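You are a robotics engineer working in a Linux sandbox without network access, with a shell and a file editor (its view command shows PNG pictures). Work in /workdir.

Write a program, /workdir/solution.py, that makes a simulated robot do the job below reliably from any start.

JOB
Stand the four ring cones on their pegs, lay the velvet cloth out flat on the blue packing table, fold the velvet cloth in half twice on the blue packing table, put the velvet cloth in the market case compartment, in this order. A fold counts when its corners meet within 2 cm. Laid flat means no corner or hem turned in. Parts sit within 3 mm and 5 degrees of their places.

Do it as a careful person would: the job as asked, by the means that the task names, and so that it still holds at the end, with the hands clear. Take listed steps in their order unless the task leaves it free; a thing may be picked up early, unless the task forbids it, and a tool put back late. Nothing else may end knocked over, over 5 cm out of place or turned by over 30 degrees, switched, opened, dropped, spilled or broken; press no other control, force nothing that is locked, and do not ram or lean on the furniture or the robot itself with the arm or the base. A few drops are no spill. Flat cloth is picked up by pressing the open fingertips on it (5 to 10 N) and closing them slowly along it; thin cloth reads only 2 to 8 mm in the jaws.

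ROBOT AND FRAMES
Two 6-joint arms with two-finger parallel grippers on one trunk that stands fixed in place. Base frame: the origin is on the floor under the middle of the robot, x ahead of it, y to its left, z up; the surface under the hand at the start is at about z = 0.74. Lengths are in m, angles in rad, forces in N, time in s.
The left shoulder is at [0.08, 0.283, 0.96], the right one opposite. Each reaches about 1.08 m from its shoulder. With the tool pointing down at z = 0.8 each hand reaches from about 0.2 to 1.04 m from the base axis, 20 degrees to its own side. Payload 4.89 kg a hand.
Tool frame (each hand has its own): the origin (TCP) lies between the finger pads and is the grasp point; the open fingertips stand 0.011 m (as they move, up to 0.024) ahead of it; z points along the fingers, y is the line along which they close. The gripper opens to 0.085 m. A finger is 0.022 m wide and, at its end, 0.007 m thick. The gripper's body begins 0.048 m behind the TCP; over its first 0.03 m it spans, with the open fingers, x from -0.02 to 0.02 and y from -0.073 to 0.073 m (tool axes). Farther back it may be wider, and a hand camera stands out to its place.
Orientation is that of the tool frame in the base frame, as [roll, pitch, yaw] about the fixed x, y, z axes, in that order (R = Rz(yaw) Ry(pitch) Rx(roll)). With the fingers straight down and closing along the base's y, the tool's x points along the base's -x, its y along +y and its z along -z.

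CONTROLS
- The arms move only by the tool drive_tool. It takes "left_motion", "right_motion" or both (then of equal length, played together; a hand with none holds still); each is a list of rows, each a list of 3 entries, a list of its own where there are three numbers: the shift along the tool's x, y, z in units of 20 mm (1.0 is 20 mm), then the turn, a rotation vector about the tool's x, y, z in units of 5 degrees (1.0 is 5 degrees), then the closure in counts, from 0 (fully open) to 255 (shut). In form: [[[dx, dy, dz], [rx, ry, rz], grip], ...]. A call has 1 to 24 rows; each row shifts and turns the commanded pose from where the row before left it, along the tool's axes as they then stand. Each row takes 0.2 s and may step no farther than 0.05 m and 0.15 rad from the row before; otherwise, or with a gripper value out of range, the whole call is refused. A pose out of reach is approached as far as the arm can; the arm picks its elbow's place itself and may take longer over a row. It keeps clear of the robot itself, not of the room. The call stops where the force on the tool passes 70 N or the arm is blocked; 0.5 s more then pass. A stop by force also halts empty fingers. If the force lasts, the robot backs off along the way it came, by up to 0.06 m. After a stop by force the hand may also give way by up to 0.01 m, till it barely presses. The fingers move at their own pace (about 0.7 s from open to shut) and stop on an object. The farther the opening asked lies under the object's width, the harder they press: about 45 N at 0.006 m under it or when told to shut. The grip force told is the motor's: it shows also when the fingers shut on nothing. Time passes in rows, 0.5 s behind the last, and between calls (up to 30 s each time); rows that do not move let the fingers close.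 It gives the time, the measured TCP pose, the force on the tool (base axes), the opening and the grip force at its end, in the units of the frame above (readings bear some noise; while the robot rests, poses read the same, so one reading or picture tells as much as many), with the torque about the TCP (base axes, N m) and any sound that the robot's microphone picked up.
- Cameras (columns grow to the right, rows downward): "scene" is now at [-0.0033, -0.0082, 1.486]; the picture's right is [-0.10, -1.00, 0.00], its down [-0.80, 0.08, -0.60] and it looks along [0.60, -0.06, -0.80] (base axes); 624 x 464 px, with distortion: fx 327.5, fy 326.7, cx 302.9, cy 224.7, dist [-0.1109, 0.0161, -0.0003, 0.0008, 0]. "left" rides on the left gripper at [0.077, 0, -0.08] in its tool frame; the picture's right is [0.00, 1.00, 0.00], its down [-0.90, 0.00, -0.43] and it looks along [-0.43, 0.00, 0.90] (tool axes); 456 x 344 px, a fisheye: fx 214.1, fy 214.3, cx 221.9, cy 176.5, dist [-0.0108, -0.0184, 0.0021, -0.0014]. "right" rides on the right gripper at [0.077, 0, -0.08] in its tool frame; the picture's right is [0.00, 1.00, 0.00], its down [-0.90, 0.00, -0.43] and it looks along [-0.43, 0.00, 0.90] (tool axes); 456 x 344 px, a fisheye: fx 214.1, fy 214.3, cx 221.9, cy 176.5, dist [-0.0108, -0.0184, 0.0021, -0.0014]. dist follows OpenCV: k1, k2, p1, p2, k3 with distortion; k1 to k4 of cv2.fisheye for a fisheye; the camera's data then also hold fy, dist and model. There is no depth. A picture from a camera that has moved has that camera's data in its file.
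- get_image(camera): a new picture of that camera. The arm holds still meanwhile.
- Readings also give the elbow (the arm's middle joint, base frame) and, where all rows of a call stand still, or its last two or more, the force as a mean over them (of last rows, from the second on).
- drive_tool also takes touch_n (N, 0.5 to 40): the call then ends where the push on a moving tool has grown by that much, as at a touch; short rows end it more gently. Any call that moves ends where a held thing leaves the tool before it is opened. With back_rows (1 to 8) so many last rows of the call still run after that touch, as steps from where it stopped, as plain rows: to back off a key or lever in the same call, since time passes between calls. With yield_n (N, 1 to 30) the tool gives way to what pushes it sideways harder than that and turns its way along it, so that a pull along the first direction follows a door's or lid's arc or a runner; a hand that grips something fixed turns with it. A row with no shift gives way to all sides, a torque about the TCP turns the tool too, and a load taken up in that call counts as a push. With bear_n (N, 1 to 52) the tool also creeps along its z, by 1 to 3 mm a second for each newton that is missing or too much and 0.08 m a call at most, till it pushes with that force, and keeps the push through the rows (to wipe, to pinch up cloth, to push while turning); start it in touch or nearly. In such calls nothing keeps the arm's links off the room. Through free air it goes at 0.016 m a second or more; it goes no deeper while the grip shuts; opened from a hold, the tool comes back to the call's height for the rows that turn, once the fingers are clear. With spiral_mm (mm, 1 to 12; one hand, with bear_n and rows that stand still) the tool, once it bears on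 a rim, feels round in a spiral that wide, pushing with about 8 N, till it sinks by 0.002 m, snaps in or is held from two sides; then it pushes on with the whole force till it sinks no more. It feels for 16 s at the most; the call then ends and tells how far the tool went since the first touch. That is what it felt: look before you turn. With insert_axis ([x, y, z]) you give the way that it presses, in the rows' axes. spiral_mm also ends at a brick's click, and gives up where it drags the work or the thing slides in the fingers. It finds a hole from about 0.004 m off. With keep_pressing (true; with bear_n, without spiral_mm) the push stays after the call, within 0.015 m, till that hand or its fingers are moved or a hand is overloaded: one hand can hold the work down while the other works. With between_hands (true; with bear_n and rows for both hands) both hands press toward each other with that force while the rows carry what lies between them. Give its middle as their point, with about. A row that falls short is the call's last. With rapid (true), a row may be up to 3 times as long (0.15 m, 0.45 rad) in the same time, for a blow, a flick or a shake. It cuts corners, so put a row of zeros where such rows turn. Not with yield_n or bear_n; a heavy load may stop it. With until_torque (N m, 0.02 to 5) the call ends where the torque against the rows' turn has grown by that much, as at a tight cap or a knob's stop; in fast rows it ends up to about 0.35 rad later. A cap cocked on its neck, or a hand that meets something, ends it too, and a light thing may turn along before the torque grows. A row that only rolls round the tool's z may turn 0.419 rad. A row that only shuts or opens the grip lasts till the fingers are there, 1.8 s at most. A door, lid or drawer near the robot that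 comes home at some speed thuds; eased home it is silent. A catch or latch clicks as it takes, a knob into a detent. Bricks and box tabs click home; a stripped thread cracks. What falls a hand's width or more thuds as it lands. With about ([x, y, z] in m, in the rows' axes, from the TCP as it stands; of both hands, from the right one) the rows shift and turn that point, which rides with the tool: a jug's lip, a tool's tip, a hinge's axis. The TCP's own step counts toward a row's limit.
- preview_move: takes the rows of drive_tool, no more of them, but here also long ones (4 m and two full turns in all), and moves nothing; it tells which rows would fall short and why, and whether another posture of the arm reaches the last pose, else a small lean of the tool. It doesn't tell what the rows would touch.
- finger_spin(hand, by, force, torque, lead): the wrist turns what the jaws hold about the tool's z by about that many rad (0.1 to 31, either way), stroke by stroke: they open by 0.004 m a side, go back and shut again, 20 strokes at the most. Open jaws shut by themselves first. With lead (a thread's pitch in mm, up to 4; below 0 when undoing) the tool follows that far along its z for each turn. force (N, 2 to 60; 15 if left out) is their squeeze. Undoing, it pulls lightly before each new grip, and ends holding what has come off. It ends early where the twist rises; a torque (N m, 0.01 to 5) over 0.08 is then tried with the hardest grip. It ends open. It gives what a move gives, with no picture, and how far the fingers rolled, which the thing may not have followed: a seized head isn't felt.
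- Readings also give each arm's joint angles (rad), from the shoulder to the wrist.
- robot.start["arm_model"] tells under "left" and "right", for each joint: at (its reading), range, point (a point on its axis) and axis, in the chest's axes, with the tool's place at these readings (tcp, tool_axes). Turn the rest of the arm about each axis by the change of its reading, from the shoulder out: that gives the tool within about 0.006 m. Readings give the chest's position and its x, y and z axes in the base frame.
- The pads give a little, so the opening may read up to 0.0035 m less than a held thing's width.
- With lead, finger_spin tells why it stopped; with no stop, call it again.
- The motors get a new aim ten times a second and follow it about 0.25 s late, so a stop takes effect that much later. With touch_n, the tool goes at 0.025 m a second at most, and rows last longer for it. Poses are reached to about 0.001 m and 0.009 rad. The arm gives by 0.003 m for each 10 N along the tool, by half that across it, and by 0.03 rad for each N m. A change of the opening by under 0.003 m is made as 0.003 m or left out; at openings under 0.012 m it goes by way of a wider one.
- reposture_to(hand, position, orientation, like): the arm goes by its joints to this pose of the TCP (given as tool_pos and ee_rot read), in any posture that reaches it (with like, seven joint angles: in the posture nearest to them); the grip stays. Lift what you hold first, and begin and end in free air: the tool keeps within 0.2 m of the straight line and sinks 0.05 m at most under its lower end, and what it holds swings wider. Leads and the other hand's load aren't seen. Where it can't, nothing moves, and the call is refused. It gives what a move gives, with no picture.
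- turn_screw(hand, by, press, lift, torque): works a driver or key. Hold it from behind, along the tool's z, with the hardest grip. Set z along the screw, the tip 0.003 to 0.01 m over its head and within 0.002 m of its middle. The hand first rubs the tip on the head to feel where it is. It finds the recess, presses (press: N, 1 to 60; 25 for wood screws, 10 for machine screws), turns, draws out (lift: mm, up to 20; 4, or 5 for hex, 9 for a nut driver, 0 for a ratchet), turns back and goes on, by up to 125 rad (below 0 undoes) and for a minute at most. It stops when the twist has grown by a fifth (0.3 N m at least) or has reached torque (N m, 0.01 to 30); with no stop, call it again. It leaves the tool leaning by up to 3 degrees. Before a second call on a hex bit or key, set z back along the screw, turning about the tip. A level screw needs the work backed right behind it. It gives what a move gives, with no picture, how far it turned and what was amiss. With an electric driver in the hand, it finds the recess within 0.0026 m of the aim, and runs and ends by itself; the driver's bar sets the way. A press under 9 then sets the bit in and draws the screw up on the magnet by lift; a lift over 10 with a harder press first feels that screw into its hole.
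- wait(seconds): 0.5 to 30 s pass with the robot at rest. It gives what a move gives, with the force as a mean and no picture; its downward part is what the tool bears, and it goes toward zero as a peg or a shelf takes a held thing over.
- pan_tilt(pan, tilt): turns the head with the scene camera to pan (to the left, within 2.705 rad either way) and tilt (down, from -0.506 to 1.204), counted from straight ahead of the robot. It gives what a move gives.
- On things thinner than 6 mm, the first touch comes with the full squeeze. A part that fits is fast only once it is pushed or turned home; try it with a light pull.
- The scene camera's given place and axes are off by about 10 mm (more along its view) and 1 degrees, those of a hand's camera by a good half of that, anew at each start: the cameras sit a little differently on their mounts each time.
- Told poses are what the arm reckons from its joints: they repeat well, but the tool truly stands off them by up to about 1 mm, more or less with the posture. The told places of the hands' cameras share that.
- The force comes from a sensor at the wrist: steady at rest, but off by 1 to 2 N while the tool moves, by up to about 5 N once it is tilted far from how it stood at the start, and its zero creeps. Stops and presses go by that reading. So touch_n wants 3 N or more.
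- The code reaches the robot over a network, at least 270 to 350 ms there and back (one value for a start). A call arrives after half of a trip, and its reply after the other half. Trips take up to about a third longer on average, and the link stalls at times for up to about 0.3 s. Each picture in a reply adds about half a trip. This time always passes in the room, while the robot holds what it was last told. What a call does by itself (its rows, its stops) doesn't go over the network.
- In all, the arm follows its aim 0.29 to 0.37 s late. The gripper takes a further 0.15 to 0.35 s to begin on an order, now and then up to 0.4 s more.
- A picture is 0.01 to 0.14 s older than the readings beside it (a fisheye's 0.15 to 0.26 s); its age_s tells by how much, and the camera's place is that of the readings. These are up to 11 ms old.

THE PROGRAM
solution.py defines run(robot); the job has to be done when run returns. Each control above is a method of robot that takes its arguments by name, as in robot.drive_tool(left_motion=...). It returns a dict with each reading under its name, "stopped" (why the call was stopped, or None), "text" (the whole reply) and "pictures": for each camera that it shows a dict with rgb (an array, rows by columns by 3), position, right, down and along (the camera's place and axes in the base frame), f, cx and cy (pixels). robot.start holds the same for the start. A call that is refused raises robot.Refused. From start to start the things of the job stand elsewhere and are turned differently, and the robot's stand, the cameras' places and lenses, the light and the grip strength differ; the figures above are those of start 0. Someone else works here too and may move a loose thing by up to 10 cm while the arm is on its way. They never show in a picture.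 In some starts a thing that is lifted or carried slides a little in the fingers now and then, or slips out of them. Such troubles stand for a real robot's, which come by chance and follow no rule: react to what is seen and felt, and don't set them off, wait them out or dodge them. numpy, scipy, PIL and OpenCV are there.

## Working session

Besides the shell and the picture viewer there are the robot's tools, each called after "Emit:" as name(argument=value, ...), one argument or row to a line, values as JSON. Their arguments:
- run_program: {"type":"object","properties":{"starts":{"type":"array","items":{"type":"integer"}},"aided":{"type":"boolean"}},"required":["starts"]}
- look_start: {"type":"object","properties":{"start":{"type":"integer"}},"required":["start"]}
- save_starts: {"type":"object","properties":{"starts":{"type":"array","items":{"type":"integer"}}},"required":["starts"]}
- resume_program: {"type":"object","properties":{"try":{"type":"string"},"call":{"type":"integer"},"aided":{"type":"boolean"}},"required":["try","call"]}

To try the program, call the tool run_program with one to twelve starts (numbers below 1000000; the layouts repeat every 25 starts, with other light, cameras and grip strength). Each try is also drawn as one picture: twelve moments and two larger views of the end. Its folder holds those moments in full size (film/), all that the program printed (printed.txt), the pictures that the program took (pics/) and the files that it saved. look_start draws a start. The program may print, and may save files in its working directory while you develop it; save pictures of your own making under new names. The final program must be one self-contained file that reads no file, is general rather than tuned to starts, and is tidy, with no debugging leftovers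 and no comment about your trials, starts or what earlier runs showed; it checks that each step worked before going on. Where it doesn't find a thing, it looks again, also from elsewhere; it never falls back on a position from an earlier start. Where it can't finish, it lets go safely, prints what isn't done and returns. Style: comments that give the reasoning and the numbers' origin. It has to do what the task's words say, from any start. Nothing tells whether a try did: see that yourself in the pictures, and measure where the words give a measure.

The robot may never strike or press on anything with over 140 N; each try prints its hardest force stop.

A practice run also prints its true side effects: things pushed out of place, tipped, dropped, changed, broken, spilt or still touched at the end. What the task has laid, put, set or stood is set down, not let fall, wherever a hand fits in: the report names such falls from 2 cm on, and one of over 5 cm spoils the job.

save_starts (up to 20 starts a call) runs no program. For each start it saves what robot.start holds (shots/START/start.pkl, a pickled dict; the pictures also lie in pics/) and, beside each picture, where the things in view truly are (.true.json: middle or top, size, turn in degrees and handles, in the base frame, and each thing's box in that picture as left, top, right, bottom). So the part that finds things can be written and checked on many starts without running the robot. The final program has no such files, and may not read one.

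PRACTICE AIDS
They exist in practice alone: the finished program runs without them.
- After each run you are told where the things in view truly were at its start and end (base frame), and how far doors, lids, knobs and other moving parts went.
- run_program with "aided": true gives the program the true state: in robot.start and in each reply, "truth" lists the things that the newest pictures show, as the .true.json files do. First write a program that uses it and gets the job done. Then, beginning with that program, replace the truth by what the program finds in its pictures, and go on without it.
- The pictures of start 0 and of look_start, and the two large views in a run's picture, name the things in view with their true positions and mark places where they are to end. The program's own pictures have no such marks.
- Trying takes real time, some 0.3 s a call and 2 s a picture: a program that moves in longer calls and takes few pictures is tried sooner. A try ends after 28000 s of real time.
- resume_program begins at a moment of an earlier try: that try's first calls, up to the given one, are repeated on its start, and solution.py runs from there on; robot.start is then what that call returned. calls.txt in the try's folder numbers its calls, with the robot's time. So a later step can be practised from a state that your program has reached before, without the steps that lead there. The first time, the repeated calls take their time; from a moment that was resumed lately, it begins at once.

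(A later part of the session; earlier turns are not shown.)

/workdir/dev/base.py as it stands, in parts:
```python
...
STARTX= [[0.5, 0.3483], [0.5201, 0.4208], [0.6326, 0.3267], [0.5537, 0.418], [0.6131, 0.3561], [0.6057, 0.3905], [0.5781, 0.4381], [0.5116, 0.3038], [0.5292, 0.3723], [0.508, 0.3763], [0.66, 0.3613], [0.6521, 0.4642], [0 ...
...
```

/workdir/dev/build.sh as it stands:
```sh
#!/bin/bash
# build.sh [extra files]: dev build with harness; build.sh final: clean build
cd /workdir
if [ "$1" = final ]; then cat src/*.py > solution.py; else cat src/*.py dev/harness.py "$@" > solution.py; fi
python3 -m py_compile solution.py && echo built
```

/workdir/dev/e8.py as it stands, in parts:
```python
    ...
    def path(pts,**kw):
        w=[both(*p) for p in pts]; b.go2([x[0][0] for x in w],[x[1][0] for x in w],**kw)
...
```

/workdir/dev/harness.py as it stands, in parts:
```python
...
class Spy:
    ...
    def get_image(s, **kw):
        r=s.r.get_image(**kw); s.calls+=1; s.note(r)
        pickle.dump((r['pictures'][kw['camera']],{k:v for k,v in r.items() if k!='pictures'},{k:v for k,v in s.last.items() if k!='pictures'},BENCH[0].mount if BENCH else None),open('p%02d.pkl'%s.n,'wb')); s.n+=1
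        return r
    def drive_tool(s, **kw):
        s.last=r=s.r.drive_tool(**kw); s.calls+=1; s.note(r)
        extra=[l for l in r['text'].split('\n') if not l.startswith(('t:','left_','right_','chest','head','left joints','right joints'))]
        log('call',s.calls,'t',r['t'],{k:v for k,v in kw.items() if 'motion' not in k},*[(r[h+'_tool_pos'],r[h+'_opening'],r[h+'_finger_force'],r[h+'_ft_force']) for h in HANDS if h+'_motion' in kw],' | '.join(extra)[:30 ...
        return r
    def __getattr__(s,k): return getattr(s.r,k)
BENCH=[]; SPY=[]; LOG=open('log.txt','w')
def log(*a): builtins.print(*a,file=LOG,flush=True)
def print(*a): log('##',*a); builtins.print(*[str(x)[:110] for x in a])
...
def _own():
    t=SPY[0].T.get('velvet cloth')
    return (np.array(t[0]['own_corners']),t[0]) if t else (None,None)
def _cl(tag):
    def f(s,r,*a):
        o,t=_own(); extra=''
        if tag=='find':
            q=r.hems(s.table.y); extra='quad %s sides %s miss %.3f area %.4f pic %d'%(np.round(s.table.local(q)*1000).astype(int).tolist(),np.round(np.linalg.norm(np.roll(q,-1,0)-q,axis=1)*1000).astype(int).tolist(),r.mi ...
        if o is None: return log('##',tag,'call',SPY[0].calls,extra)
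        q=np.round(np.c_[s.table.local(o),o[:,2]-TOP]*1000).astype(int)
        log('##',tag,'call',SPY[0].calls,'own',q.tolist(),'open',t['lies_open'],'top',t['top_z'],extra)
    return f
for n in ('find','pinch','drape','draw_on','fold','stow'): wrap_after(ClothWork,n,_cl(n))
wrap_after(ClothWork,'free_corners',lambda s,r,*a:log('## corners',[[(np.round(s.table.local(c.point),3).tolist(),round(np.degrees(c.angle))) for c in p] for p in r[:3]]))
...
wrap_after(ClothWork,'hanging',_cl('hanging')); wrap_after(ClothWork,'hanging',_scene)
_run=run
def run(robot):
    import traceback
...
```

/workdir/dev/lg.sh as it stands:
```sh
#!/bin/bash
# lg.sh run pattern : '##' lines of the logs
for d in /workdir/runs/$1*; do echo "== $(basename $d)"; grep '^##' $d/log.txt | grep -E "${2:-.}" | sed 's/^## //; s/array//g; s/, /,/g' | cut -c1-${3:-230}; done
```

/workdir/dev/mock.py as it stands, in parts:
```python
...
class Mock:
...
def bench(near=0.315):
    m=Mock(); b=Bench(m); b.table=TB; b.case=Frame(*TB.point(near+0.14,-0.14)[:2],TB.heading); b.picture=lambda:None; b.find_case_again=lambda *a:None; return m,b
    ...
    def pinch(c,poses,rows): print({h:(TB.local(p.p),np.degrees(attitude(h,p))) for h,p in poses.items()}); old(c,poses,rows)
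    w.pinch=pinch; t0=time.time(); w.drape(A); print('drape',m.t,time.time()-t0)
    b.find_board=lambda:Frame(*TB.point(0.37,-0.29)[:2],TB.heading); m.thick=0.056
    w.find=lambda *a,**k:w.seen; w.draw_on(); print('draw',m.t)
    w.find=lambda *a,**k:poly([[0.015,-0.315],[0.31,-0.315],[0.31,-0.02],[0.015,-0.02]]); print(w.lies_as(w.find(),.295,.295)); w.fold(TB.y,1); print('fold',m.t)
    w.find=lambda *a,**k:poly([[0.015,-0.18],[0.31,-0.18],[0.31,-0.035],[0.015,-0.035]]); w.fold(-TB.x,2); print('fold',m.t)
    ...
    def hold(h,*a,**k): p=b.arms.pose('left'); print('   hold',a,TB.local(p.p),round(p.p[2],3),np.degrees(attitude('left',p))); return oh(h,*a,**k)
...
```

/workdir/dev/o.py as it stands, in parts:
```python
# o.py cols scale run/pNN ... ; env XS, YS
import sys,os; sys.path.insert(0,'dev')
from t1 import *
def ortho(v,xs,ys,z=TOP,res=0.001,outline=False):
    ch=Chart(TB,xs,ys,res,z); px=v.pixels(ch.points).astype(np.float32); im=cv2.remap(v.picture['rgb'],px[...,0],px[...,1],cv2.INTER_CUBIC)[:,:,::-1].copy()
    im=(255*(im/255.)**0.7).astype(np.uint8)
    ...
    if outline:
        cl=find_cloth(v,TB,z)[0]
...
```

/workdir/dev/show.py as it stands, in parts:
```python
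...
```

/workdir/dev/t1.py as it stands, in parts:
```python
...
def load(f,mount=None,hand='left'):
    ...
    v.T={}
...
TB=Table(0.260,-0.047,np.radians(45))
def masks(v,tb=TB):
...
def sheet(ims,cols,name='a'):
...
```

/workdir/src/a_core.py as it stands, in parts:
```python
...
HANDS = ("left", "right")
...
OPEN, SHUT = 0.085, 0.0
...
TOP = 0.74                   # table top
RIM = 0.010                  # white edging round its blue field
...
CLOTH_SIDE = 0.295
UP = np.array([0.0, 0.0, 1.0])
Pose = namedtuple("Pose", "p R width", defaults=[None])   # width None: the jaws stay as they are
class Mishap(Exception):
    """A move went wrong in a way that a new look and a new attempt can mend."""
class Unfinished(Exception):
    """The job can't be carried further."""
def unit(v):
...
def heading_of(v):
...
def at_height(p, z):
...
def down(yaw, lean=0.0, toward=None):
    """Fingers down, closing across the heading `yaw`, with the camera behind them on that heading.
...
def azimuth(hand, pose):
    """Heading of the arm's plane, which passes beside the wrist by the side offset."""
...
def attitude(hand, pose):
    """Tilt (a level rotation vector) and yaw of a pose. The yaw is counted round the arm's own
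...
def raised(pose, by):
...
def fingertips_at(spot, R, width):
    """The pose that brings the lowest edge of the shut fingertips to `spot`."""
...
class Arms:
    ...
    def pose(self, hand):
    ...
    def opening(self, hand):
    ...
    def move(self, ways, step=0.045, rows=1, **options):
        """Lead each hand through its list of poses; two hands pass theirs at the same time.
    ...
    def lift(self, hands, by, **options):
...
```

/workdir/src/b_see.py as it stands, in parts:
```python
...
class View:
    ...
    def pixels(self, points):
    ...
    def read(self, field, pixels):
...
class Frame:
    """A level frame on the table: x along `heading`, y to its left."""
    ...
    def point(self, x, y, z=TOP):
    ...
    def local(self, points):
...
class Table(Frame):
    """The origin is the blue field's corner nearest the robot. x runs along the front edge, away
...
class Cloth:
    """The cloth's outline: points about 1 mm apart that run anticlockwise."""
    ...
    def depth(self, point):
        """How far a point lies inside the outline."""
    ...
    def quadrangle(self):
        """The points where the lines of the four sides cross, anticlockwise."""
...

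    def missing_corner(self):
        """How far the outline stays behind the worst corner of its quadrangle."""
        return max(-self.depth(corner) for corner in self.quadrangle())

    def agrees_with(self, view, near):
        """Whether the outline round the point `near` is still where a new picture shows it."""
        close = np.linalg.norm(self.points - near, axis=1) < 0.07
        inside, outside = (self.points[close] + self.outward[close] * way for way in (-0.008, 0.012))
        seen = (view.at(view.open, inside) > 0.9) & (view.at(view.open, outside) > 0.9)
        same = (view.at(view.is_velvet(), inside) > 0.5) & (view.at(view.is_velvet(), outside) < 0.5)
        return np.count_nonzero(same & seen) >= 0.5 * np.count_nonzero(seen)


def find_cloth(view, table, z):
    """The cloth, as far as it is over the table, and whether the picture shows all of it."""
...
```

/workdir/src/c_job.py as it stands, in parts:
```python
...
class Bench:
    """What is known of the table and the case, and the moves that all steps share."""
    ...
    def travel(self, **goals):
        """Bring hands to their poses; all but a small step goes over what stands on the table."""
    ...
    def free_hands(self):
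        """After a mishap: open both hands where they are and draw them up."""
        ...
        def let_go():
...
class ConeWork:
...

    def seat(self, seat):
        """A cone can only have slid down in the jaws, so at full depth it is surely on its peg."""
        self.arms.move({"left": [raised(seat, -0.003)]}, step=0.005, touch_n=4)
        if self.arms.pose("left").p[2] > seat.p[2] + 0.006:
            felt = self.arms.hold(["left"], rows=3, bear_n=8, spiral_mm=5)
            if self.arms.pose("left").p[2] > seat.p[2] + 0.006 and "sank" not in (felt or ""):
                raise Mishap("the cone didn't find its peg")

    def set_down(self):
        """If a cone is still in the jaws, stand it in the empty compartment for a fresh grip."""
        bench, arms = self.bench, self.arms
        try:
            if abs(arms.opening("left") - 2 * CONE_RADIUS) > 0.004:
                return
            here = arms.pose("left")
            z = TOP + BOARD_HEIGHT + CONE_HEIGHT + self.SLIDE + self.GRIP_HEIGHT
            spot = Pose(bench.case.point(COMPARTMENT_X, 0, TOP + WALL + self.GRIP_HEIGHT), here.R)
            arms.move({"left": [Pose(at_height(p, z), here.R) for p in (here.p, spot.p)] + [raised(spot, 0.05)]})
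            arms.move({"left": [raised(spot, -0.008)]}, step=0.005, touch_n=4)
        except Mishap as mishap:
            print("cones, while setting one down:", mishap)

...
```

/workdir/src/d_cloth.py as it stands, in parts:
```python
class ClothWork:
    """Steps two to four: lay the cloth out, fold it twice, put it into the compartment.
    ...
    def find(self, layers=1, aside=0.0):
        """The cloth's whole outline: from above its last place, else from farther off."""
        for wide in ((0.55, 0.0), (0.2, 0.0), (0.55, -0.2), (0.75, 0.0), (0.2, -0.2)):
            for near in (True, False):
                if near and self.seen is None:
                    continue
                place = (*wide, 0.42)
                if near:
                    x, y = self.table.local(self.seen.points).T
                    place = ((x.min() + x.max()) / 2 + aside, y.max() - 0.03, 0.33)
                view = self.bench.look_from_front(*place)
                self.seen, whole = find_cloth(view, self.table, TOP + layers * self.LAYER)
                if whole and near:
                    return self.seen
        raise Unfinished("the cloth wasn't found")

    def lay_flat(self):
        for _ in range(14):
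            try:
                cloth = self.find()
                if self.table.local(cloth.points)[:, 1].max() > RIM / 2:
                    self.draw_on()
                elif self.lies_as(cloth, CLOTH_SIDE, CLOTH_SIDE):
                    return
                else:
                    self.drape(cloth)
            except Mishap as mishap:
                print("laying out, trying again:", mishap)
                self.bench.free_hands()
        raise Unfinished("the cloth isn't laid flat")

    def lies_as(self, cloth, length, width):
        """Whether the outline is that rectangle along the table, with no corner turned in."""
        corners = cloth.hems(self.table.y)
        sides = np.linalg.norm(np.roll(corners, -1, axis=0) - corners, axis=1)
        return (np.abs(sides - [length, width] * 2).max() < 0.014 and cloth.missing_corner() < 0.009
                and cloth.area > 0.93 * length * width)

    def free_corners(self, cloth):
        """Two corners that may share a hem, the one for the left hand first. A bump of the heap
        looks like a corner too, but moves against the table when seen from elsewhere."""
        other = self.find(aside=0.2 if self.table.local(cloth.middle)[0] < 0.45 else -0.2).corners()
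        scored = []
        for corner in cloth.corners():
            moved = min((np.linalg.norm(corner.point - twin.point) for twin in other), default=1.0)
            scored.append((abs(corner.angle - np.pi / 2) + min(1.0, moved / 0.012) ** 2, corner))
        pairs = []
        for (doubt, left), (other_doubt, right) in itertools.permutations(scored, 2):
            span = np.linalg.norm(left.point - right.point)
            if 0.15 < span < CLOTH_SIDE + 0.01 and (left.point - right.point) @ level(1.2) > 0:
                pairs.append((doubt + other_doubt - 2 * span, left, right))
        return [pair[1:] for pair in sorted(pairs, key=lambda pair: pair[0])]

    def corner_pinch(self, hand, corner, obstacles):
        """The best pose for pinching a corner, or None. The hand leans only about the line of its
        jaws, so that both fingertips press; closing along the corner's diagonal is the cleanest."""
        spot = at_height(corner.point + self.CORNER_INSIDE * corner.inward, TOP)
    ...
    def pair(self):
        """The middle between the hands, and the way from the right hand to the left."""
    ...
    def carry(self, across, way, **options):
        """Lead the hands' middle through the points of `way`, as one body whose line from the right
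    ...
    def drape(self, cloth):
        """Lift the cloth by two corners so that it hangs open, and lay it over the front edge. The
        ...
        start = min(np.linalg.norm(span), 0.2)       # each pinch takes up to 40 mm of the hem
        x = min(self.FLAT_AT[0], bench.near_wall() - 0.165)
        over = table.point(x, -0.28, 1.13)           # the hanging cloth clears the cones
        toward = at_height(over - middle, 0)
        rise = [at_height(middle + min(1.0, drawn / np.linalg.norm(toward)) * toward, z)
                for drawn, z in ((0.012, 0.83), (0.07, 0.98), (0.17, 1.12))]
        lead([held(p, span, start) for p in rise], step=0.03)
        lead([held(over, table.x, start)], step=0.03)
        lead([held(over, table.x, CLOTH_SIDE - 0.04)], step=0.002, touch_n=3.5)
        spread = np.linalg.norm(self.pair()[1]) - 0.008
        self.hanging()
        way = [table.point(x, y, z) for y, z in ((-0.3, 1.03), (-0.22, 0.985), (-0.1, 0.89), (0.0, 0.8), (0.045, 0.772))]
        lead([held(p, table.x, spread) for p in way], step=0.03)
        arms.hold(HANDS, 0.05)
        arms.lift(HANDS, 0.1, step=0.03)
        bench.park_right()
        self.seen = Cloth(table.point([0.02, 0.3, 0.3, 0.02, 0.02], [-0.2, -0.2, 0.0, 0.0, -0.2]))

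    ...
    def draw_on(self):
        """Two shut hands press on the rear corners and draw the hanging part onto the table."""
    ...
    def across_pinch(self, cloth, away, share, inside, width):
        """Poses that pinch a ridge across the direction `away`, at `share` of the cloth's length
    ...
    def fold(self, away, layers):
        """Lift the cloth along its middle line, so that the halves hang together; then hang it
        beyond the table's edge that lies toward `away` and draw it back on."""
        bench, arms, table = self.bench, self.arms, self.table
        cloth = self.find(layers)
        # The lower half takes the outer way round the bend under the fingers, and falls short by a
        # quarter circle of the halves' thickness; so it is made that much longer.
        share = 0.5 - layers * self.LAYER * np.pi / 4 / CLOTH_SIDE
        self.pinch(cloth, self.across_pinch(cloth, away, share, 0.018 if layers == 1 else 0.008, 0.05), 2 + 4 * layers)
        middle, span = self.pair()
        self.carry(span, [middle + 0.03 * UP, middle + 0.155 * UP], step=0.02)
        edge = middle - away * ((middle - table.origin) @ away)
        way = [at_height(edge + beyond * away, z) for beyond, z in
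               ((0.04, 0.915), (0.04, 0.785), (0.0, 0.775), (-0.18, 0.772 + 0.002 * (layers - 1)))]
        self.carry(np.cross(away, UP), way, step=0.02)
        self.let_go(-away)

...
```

View /workdir/view/a.png

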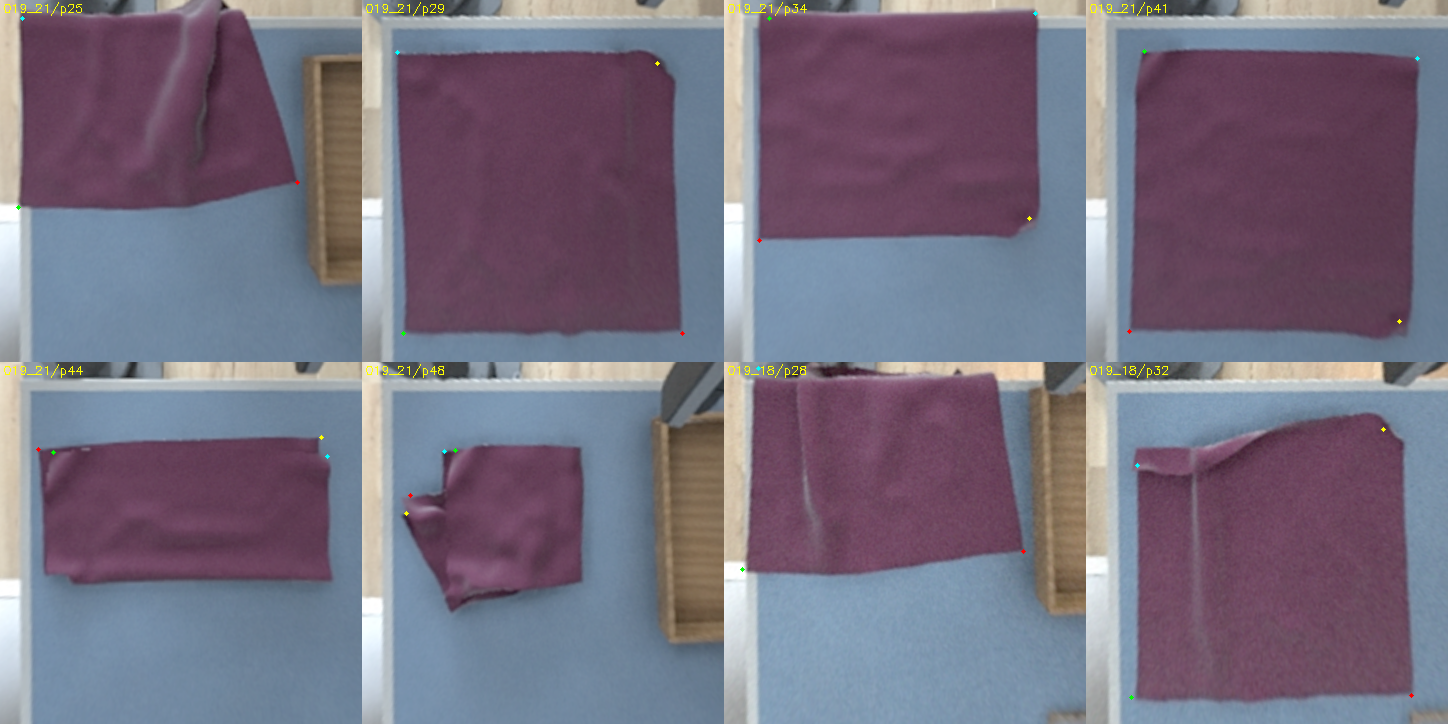

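```bash
cd /workdir; cat > /tmp/t.py <<'EOF'
import sys; sys.path.insert(0,'dev')
from t1 import *
ims=[]
for f in ['019_start5/p29','019_start5/p30','019_start5/p33']:
    v=load('runs/'+f+'.pkl'); c,whole=find_cloth(v,TB,TOP+0.003); print(whole,TB.local(v.eye),v.eye[2]); im=masks(v); im[~v.open]//=3
    if c:
        for p in v.pixels(c.points[::3]): cv2.circle(im,tuple(p.astype(int).tolist()),0,(0,255,255),-1)
    ims.append(im)
sheet(ims,3)
EOF
python3 /tmp/t.py; grep -n -A7 'take err' runs/019_start21/log.txt | grep -v "^--" | cut -c1-330 | sed -n '1,24p' | grep -v 'case\|{} '; grep -B1 -A3 "didn't find" runs/019_start18/log.txt | cut -c1-400; tail -30 runs/019_start18/log.txt | grep '^call' | cut -c1-420
```

```text
True [ 0.1385 -0.016 ] 1.0715620310050222
False [ 0.158  -0.0466] 1.0719772518923156
True [0.1984 0.0048] 1.1631660497637986
19:## take err ([-0.2, 1.7, 0.0], 0, 0)
21-call 23 t 49.8 {'touch_n': 4} ([0.6759, 0.2764, 0.7964], 0.03, 26.6, [0.2, 0.5, 1.0]) stopped in row 7 (left hand): the force on the tool changed by as much as was asked; the commanded pose now lies on the row's line, as far along as the tool got
22-call 24 t 53.8 {'bear_n': 8, 'spiral_mm': 5} ([0.6749, 0.2773, 0.7815], 0.03, 26.5, [-0.3, 0.1, 1.3]) the left tool went since the first touch: [-0.0012, 0.0004, -0.0144] | stopped in row 3 (left hand): it sank and bears again, or is held from two sides; the commanded pose is now the measured one
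23-## seat err [-1.0245  0.8633 -0.5   ]
35:## take err ([-0.1, 0.8, 0.0], 0, 0)
37-call 37 t 80.4 {'touch_n': 4} ([0.7124, 0.2386, 0.7965], 0.03, 27.0, [0.2, -0.1, -0.2]) stopped in row 7 (left hand): the force on the tool changed by as much as was asked; the commanded pose now lies on the row's line, as far along as the tool got
38-call 38 t 98.7 {'bear_n': 8, 'spiral_mm': 5} ([0.7065, 0.2358, 0.7805], 0.0295, 26.7, [3.2, -4.1, 7.5]) the left tool went since the first touch: [-0.0057, -0.003, -0.0023]
39-## seat err [-5.5475 -3.0514 -1.5   ]
51:## take err ([-0.9, 0.8, 0.0], 0, 0)
53-call 51 t 126.2 {'touch_n': 4} ([0.7428, 0.1995, 0.797], 0.03, 27.2, [1.1, 0.2, -0.6]) stopped in row 7 (left hand): the force on the tool changed by as much as was asked; the commanded pose now lies on the row's line, as far along as the tool got
54-call 52 t 144.5 {'bear_n': 8, 'spiral_mm': 5} ([0.7407, 0.2048, 0.7809], 0.03, 26.6, [-3.7, -3.3, 7.2]) the left tool went since the first touch: [-0.0021, 0.0052, -0.0027]
55-## seat err [-1.5961  5.6049 -1.1   ]
call 24 t 67.7 {'bear_n': 8, 'spiral_mm': 5} ([0.6477, 0.2856, 0.7985], 0.0293, 41.5, [-3.8, -2.5, 7.0]) the left tool went since the first touch: [-0.0018, 0.0054, -0.0004]
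## cones, trying again: the cone didn't find its peg
call 25 t 70.3 {} ([0.6091, 0.1297, 0.8285], 0.0293, 41.7, [-0.2, -0.1, 0.1]) 
call 26 t 72.8 {'touch_n': 4} ([0.6082, 0.1287, 0.7984], 0.0293, 42.2, [-0.1, 0.0, 0.8]) stopped in row 8 (left hand): the force on the tool changed by as much as was asked; the commanded pose now lies on the row's line, as far along as the tool got
call 27 t 74.3 {} ([0.6081, 0.1287, 0.7984], 0.0464, 0.0, [-0.1, 0.0, 0.3]) ([0.2798, -0.27, 1.0498], 0.085, 0.0, [-0.1, 0.8, -0.2]) 
call 190 t 526.8 {} ([0.5916, 0.0467, 0.8424], 0.0, 26.0, [-0.4, -0.1, -0.3]) ([0.4075, -0.133, 0.8448], 0.0023, 41.4, [-0.2, -0.3, -0.5]) stopped in row 5 (left hand): the held thing left the tool; the commanded pose is now the measured one
```

View /workdir/view/a.png

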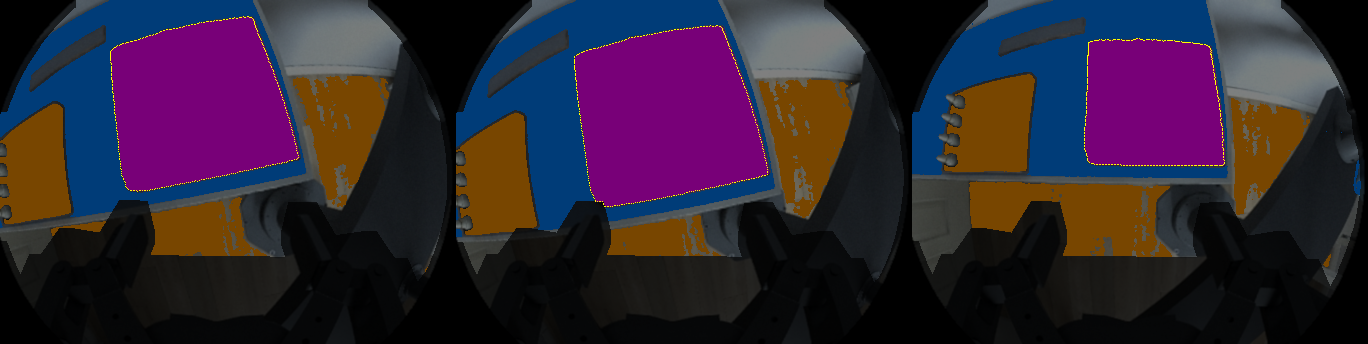

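```bash
cd /workdir; python3 - <<'EOF'
p='/workdir/src/c_job.py'; s=open(p).read()
a=s.index('    def seat(self'); b=s.index('    def set_down(')
s=s[:a]+'''    def seat(self, seat):
        """Lower by feel, push gently so that the peg's point guides the cone, and only then feel
        round. A cone can only have slid down in the jaws, so at full depth it is on its peg."""
        def is_down():
            return self.arms.pose("left").p[2] < seat.p[2] + 0.006

        self.arms.move({"left": [raised(seat, -0.003)]}, step=0.005, touch_n=4)
        if not is_down():
            self.arms.hold(["left"], rows=12, bear_n=6)
        if not is_down():
            felt = self.arms.hold(["left"], rows=3, bear_n=8, spiral_mm=5)
            if not is_down() and "sank" not in (felt or ""):
                raise Mishap("the cone didn't find its peg")

'''+s[b:]
open(p,'w').write(s)
p='/workdir/src/d_cloth.py'; s=open(p).read()
s=s.replace("y.max() - 0.03, 0.33)","y.max(), 0.33)").replace("if whole and near:","if whole and (near or wide[0] == 0.2):")
open(p,'w').write(s)
p='/workdir/dev/harness.py'; s=open(p).read()
s=s.replace("_run=run\n","""def restore(robot,table,case,mount):
    b=Bench(robot); b.table=Table(*table); b.case=Frame(*case); b.mount=np.array(mount); w=ClothWork(b)
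    for h in HANDS:
        if robot.start[h+'_finger_force']>5: b.arms.width[h]=SHUT
    return b,b.arms,w
def own(tag=''):
    o,t=_own(); tb=BENCH[0].table; q=np.c_[tb.local(o),o[:,2]-TOP]; A=BENCH[0].arms
    log('##',tag,'call',SPY[0].calls,'own',np.round(q*1000).astype(int).tolist(),'top',t['top_z'],'hands',[np.round(np.r_[tb.local(A.pose(h).p),A.pose(h).p[2]-TOP,A.opening(h)]*1000,1).tolist() for h in HANDS],'pic',SPY[0].n); return o
def snap(*cams):
    for c in cams: SPY[0].get_image(camera=c)
_run=run
""")
open(p,'w').write(s)
EOF
grep '## case \[' runs/019_start5/log.txt | tail -1; grep -n -A3 '## draw_on' runs/019_start5/log.txt | cut -c1-150; sed -n '113,118p' runs/019_start5/calls.txt | cut -c1-120
cat > dev/x1.py <<'EOF'
def dev_run(robot):
    b,A,w=restore(robot,[0.2605,-0.0473,0.7891],[0.746,0.272,0.785],[0.0015,0.0022,-0.0024,0.0078,0.0042,-0.0086]); T=b.table
    c=T.point(0.302,-0.022); d=unit(T.x+T.y)
    R=down(heading_of(d)-np.pi/2,0.0)
    b.travel(left=Pose(c-d*0.0+UP*0.06+R[:,0]*0.0,R,OPEN)); snap('left'); own('before')
    R=down(heading_of(d)-np.pi/2)
    A.move({'left':[fingertips_at(c-0.07*d+UP*0.03,R,SHUT),fingertips_at(c-0.07*d+UP*0.004,R,SHUT)]},step=0.01)
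    A.move({'left':[fingertips_at(c-0.02*d+UP*0.004,R,SHUT)]},step=0.006); own('mid'); snap('left')
    A.move({'left':[fingertips_at(c+0.02*d+UP*0.003,R,SHUT)]},step=0.006); own('end'); snap('left')
    A.lift(['left'],0.05); own('up'); snap('left')
    w.seen=Cloth(T.point([0.02,0.3,0.3,0.02,0.02],[-0.3,-0.3,-0.02,-0.02,-0.3]))
    cloth=w.find(); poses=w.across_pinch(cloth,T.y,0.5,0.018,0.05)
    b.travel(**{h:raised(p,0.06) for h,p in poses.items()}); A.move({h:[raised(p,0.001)] for h,p in poses.items()},step=0.02)
    A.hold(HANDS,rows=8,bear_n=7); own('bear'); snap('left','right')
    A.hold(HANDS,0.03,rows=3,bear_n=7); own('30'); snap('left','right')
    A.hold(HANDS,0.011,rows=3,bear_n=7); own('11'); snap('left','right')
    A.hold(HANDS,SHUT,rows=2); own('shut'); snap('left','right')
    m,s=w.pair(); w.carry(s,[m+0.03*UP],step=0.02); own('up3'); snap('left','right')
    w.carry(s,[m+0.155*UP],step=0.02); own('up'); snap('left','right')
    w.carry(T.x,[T.point(0.162,0.04,0.915),T.point(0.162,0.04,0.785)],step=0.02); own('hang')
    w.carry(T.x,[T.point(0.162,0.0,0.775),T.point(0.162,-0.18,0.772)],step=0.02); own('on'); snap('left','right')
    A.hold(HANDS,0.04); own('open'); snap('left','right')
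    w.let_go(-T.y); w.find(2)
EOF
dev/build.sh dev/x1.py
```

```text
## case [0.7452 0.2736 0.7923] table [ 0.2605 -0.0473  0.7891] mount [ 0.0015  0.0022 -0.0024  0.0078  0.0042 -0.0086] pic 27
130:## draw_on call 115 own [[306, -319, 1], [13, -319, 1], [8, -23, 2], [288, -33, 20]] open 1.0 top 0.76 
131-call 116 t 312.3 {} ([0.3676, 0.0609, 0.9627], 0.0815, 0.0, [-0.6, 1.0, 0.2]) 
132-call 117 t 314.0 {} ([0.3539, 0.0664, 0.9637], 0.0853, 0.1, [-0.6, 1.2, -0.8]) 
133-## find call 118 own [[306, -319, 1], [13, -319, 1], [8, -23, 2], [288, -33, 20]] open 1.0 top 0.76 quad [[296, -21], [8, -22], [20, -318], [305, 
113 302.4 s drive_tool
114 304.0 s drive_tool
115 306.6 s drive_tool
116 312.3 s drive_tool
117 314.0 s drive_tool
118 314.4 s get_image
built
```

Emit:
resume_program(
  try="runs/019_start5",
  call=115,
  aided=true,
)

```text
start 5: the program ran to its end; ended at 398 s after 45 calls; force stops 0; side effects: none; picture: runs/020_start5/film.png
truly, at the start (base frame, m): market case middle [0.671, 0.18, 0.756], turned -135.0 degrees; ring cone middle [0.9, 0.088, 0.786], turned 141.0 degrees; ring cone middle [0.859, 0.038, 0.786], turned 141.0 degrees; ring cone middle [0.819, -0.012, 0.786], turned 141.0 degrees; ring cone middle [0.778, -0.061, 0.786], turned 141.0 degrees; velvet cloth middle [0.949, 0.301, 0.755], its own corners [[0.97, 0.364, 0.741], [0.883, 0.323, 0.741], [0.879, 0.163, 0.741], [1.029, 0.34, 0.741]], 35% lying open; blue packing table top [0.902, 0.23, 0.74], turned 135.0 degrees; market case compartment top [0.643, 0.152, 0.746], turned -135.0 degrees; grey cone board middle [0.839, 0.013, 0.743], turned -129.0 degrees
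truly, at the end (base frame, m): market case middle [0.746, 0.272, 0.756], turned -135.0 degrees; ring cone middle [0.76, 0.397, 0.786], turned 178.0 degrees; ring cone middle [0.797, 0.36, 0.786], turned 175.0 degrees; ring cone middle [0.834, 0.323, 0.786], turned 176.0 degrees; ring cone middle [0.87, 0.287, 0.786], turned 137.0 degrees; velvet cloth middle [0.456, -0.014, 0.742], its own corners [[0.518, 0.139, 0.741], [0.306, -0.07, 0.742], [0.301, -0.073, 0.744], [0.509, 0.132, 0.757]], 50% lying open; blue packing table top [0.902, 0.23, 0.74], turned 135.0 degrees; market case compartment top [0.719, 0.245, 0.746], turned -135.0 degrees
```

```bash
cd /workdir; dev/lg.sh 020 . 220; python3 dev/show.py a 1.0 4 runs/020_start5/p0{0,1,2,3}.pkl@50,60,400,300 runs/020_start5/p{05,07,09,11,06,08,10,12,13,15,17,19}.pkl@50,60,400,300
```

```text
== 020_start5
before call 2 own [[306,-319,1],[13,-319,1],[8,-23,2],[288,-33,20]] top 0.76 hands [[302.2,-22.0,59.7,85.3],[-143.8,-170.5,309.8,85.3]] pic 1
mid call 4 own [[306,-319,1],[13,-319,1],[8,-23,2],[301,-26,7]] top 0.749 hands [[287.9,-36.5,27.8,0.0],[-143.6,-170.4,309.8,85.3]] pic 1
end call 6 own [[306,-319,1],[13,-319,1],[8,-23,2],[297,-28,15]] top 0.755 hands [[315.9,-8.4,27.0,0.0],[-143.6,-170.4,309.8,85.3]] pic 2
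up call 8 own [[306,-319,1],[13,-319,1],[8,-23,2],[297,-28,15]] top 0.755 hands [[316.3,-7.7,76.3,0.0],[-143.5,-170.5,309.8,85.3]] pic 3
find call 11 own [[306,-319,1],[13,-319,1],[8,-23,2],[297,-28,15]] open 1.0 top 0.755 quad [[297,-22],[8,-22],[19,-318],[306,-316]] sides [289,297,286,294] miss 0.004 area 0.0853 pic 4
bear call 15 own [[306,-319,1],[11,-316,1],[6,-26,1],[297,-28,15]] top 0.755 hands [[283.6,-169.8,22.7,49.3],[31.8,-170.4,22.7,48.4]] pic 5
30 call 18 own [[308,-310,1],[9,-306,1],[5,-36,1],[298,-39,15]] top 0.756 hands [[283.3,-169.8,25.2,26.0],[31.9,-170.4,25.1,27.9]] pic 7
11 call 21 own [[308,-303,1],[9,-303,1],[6,-41,1],[299,-49,15]] top 0.765 hands [[283.7,-170.0,25.7,9.6],[31.0,-170.2,25.6,9.3]] pic 9
shut call 24 own [[308,-302,1],[9,-303,1],[7,-39,1],[298,-46,15]] top 0.765 hands [[283.3,-169.8,25.6,2.5],[31.3,-170.6,25.5,2.5]] pic 11
up3 call 27 own [[307,-296,1],[9,-296,1],[5,-44,1],[297,-46,15]] top 0.783 hands [[284.1,-169.1,52.5,2.5],[30.6,-170.5,53.7,2.5]] pic 13
up call 30 own [[305,-181,22],[9,-171,24],[5,-166,23],[296,-147,24]] top 0.911 hands [[283.5,-169.1,179.7,2.5],[30.8,-170.4,181.3,2.5]] pic 15
hang call 33 own [[310,28,-114],[14,37,-112],[11,42,-113],[302,51,-112]] top 0.774 hands [[287.7,39.1,43.5,2.5],[36.3,39.3,45.3,2.5]] pic 17
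on call 34 own [[314,-52,1],[16,-48,2],[10,-47,4],[302,-50,17]] top 0.763 hands [[287.5,-180.0,31.8,2.5],[37.5,-179.3,33.0,2.5]] pic 17
open call 37 own [[314,-52,1],[16,-48,2],[10,-47,4],[302,-50,17]] top 0.757 hands [[287.6,-179.8,31.8,40.3],[37.5,-179.3,33.1,40.3]] pic 19
find call 45 own [[314,-52,1],[16,-48,2],[10,-47,4],[302,-50,17]] open 0.5 top 0.757 quad [[312,-42],[11,-42],[20,-193],[306,-186]] sides [301,152,285,144] miss 0.009 area 0.0432 pic 21
real 197 t 396.8
```

View /workdir/view/a.png

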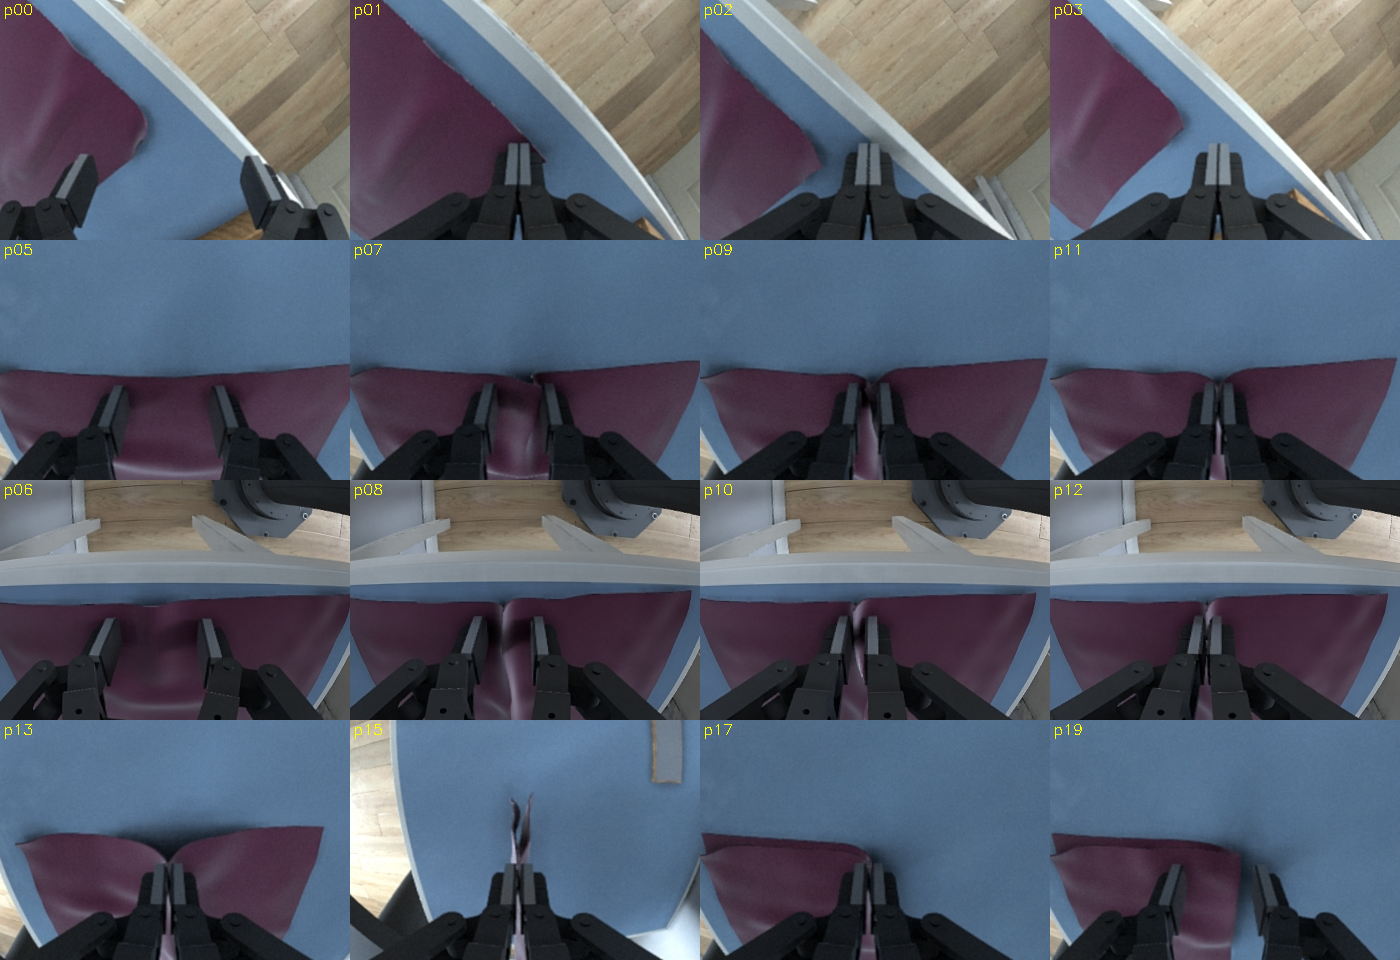

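```bash
cd /workdir
python3 - <<'EOF'
p='/workdir/src/b_see.py'; s=open(p).read()
s=s.replace('''    def agrees_with(''','''    def shortfalls(self, length, width):
        """Lay a rectangle over the outline, its length along the outline's longer side. Returns
        points round that rectangle, the way outward at each, and how far the cloth stays behind."""
        def outside(values):
            beyond = np.abs(Frame(*values).local(self.points)) - half
            return np.linalg.norm(np.maximum(beyond, 0), axis=1) + np.minimum(beyond.max(1), 0)

        def misfit(values):     # cloth may be missing inside the rectangle, but can't lie outside it
            distance = outside(values)
            return np.sum(np.where(distance > 0, 2 * distance, 0.004 * np.log1p(np.abs(distance) / 0.004)))

        half = np.array([length, width]) / 2
        a, b, c, _ = self.quadrangle()
        start = np.r_[self.middle[:2], heading_of(max(b - a, c - b, key=np.linalg.norm))]
        simplex = start + np.vstack([np.zeros(3), np.diag([0.01, 0.01, 0.05])])
        frame = Frame(*minimize(misfit, start, method="Nelder-Mead", options=dict(initial_simplex=simplex)).x)
        shares = np.array([[x, y] for x in np.linspace(-1, 1, 7) for y in np.linspace(-1, 1, 7) if max(abs(x), abs(y)) == 1])
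        points = frame.point(*(shares * half).T)
        outward = [unit(np.fix(x) * frame.x + np.fix(y) * frame.y) for x, y in shares]
        return points, np.array(outward), np.array([-self.depth(point) for point in points])

    def agrees_with(''')
a=s.index('    def missing_corner('); b=s.index('    def shortfalls(')
s=s[:a]+s[b:]
open(p,'w').write(s)
p='/workdir/src/d_cloth.py'; s=open(p).read()
a=s.index('    def lay_flat('); b=s.index('    def free_corners(')
s=s[:a]+'''    def lay_flat(self):
        strokes = 0
        for _ in range(24):
            try:
                cloth = self.find()
                points, outward, short = cloth.shortfalls(CLOTH_SIDE, CLOTH_SIDE)
                if self.table.local(cloth.points)[:, 1].max() > RIM / 2:
                    self.draw_on()
                    strokes = 0
                elif cloth.area < 0.85 * CLOTH_SIDE ** 2 or (strokes >= 4 and short.max() > 0.014):
                    self.drape(cloth)
                elif strokes == 0:
                    # Pinching creases a corner, and a curl of 45 degrees hardly shows from above.
                    for side in (1, -1):
                        front = np.argmax(points @ (side * self.table.x + self.table.y))
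                        self.smooth(points[front], outward[front], short[front])
                    strokes = 1
                elif short.max() > 0.014:
                    worst = np.argmax(short)
                    self.smooth(points[worst], outward[worst], short[worst])
                    strokes += 1
                else:
                    return
            except Mishap as mishap:
                print("laying out, trying again:", mishap)
                self.set_down()
        raise Unfinished("the cloth isn't laid flat")

    def smooth(self, point, outward, short):
        """Stroke outward with the shut fingers, just clear of the cloth, so as to turn back what is
        turned over; then press it flat. A flap reaches twice as far in as the outline stays behind."""
        R = min((down(heading_of(outward) + side) for side in (np.pi / 2, -np.pi / 2)),
                key=lambda R: abs(attitude("left", Pose(point, R))[2] - azimuth("left", Pose(point, R))))
        start, end = (fingertips_at(point - inside * outward + 0.003 * UP, R, SHUT)
                      for inside in (2 * max(short, 0.01) + 0.03, 0.011))
        self.bench.travel(left=raised(start, 0.03))
        self.arms.move({"left": [start, end]}, step=0.008)
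        self.arms.hold(["left"], rows=6, bear_n=5)
        self.arms.lift(["left"], 0.04, step=0.02)

    def set_down(self):
        """After a mishap, lay down what a hand still holds instead of letting it fall."""
        arms, table = self.arms, self.table
        holding = [hand for hand in HANDS if arms.width[hand] < 0.002 and arms.opening(hand) > 0.0012]
        for _ in range(3):
            try:
                if holding:
                    middle = np.mean([arms.pose(hand).p for hand in HANDS], axis=0)
                    over = table.point(*self.FLAT_AT, middle[2])
                    way = [over, at_height(over + 0.3 * (middle[2] - TOP) * table.y, TOP + 0.04)]
                    self.carry(self.pair()[1], way, step=0.03)
                break
            except Mishap:
                continue
        self.bench.free_hands()

'''+s[b:]
s=s.replace('''step=0.002, touch_n=3.5)
        spread = np.linalg.norm(self.pair()[1]) - 0.008
''','''step=0.002, touch_n=6)
        spread = np.linalg.norm(self.pair()[1])
''')
s=s.replace("share = 0.5 - layers * self.LAYER * np.pi / 4 / CLOTH_SIDE","share = 0.5 - (layers - 1) * self.LAYER / CLOTH_SIDE")
open(p,'w').write(s)
p='/workdir/dev/harness.py'; s=open(p).read()
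s=s.replace("r.missing_corner()","r.shortfalls(*{1:(.295,.295),2:(.295,.1475),4:(.1475,.1475)}[a[0] if a else 1])[2].max()")
s=s.replace("""' | '.join(extra)[:300])
""","""' | '.join(extra)[:300])
        o=_own()[0]
        if o is not None and BENCH and BENCH[0].table: log('    own',s.calls,np.round(np.c_[BENCH[0].table.local(o),o[:,2]-TOP]*1000).astype(int).tolist(),'hands',[np.round(np.r_[BENCH[0].table.local(np.array(r[h+'_tool_pos'])),r[h+'_tool_pos'][2]-TOP]*1000).astype(int).tolist() for h in HANDS])
""")
s=s.replace("for n in ('find','pinch','drape','draw_on','fold','stow')","for n in ('find','pinch','drape','draw_on','smooth','lay_flat','fold','stow')")
import re
base=open('/workdir/dev/base.py').read(); sx=re.search(r'STARTX=.*',base).group(0)
s=s.replace("_run=run\n",sx+"""
def layout(robot): return int(np.argmin(np.abs(np.array(STARTX)-robot.start['left_tool_pos'][:2]).sum(1)))
_run=run
""")
open(p,'w').write(s)
p='/workdir/dev/mock.py'; s=open(p).read()
s=s.replace("print(w.lies_as(w.find(),.295,.295));","P,O,S=w.find().shortfalls(.295,.295); print(S.max()); [w.smooth(P[i],O[i],S[i]) for i in range(len(P))];").replace("w.pinch=pinch; t0","w.pinch=pinch; w.TWIST=dict(left=np.radians(-100),right=np.radians(80)); t0")
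open(p,'w').write(s)
EOF
python3 dev/mock.py | cut -c1-200
cat > /tmp/t.py <<'EOF'
import sys; sys.path.insert(0,'dev')
from t1 import *
for f in ['019_start21/p29','019_start21/p41','019_start18/p32','019_start5/p29','020_start5/p04','013_start5/b']:
    v=load('runs/'+f+'.pkl'); c,whole=find_cloth(v,TB,TOP+0.003); t0=time.time(); P,O,S=c.shortfalls(.295,.295); print(f,round(c.area/.295**2,3),np.round(S*1000).astype(int),round(time.time()-t0,2))
EOF
python3 /tmp/t.py
cat > dev/x2.py <<'EOF'
def dev_run(robot):
    k=layout(robot); tw=[(0,0),(-55,35),(-100,80),(-100,0)][k%4]; log('## variant',k,tw)
    ClothWork.TWIST=dict(left=np.radians(tw[0]),right=np.radians(tw[1]))
    _run(robot)
EOF
dev/build.sh dev/x2.py
```

```text
[[([0.815, -0.269], 109), ([0.593, -0.288], 97)], [([0.78, -0.332], 113), ([0.593, -0.288], 97)], [([0.757, -0.346], 111), ([0.593, -0.288], 97)]]
{'left': (array([ 0.795, -0.274]), array([ -1.3176, -12.536 ,  -6.    ])), 'right': (array([ 0.6074, -0.2814]), array([ 23.8443, -21.4695,  48.    ]))}
drape 44.400000000000006 0.35153841972351074
draw 82.20000000000002
0.0008141696458548988
{'left': (array([ 0.292 , -0.1675]), array([   0.,   -0., -135.])), 'right': (array([ 0.033 , -0.1675]), array([ 0., -0., 45.]))}
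fold 340.7
{'left': (array([ 0.1595, -0.0482]), array([ -7.0711,  -7.0711, -45.    ])), 'right': (array([ 0.1595, -0.1668]), array([  7.0711,   7.0711, 135.    ]))}
fold 370.6
{'left': (array([ 0.1554, -0.0522]), array([ -7.0711,  -7.0711, -45.    ])), 'right': (array([ 0.1554, -0.1628]), array([  7.0711,   7.0711, 135.    ]))}
stow 419.50000000000006 169
   hold (0.0,) [ 0.4195 -0.3703] 0.765 [  -0.        0.     -162.8113]
   hold (0.06,) [ 0.102 -0.25 ] 0.759 [  -0.   -0. -135.]
0.29579734802246094
   hold (0.0,) [ 0.3577 -0.1194] 0.774 [-31.8254 -14.5651 -65.4084]
   hold (0.06,) [ 0.099  -0.2476] 0.76 [-40.7032  23.5     60.    ]
0.3026094436645508
   hold (0.0,) [ 0.422  -0.2747] 0.768 [ -25.1075   24.3847 -134.1634]
   hold (0.06,) [ 0.099  -0.2476] 0.76 [-40.7032  23.5     60.    ]
0.3045375347137451
019_start21/p29 0.972 [ 3  1  0  0  1  0 21  0  4  1  5  3  4  5  3  6  1  8  1  1  0  1  0  4] 0.01
019_start21/p41 0.994 [ 6 -3  1  1  0  0  2  1  0  0  1  1  1  1  0  0  0  6  0  0  0  0  1  9] 0.01
019_start18/p32 0.911 [10  7  9 12 14 12 30  4 25  1 23  1 13  2  4  1  0  5  0  1  1  2  0 18] 0.02
019_start5/p29 0.973 [ 2  0  0 -1  0  1 15  0  6  1  7  3  6  4  5  6  2  6  0 -1  1  1  0  3] 0.01
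020_start5/p04 0.979 [ 2  0 -1 -2  0  1  7  1  4  1  7  3  5  5  3  7  0  8 -1 -1  0  1  1  2] 0.01
013_start5/b 0.983 [ 5  0  2  1  1  1  3  4  1  4  2  3  0  4  0  2  0  3 -1  0  0  1  2  3] 0.01
built
```

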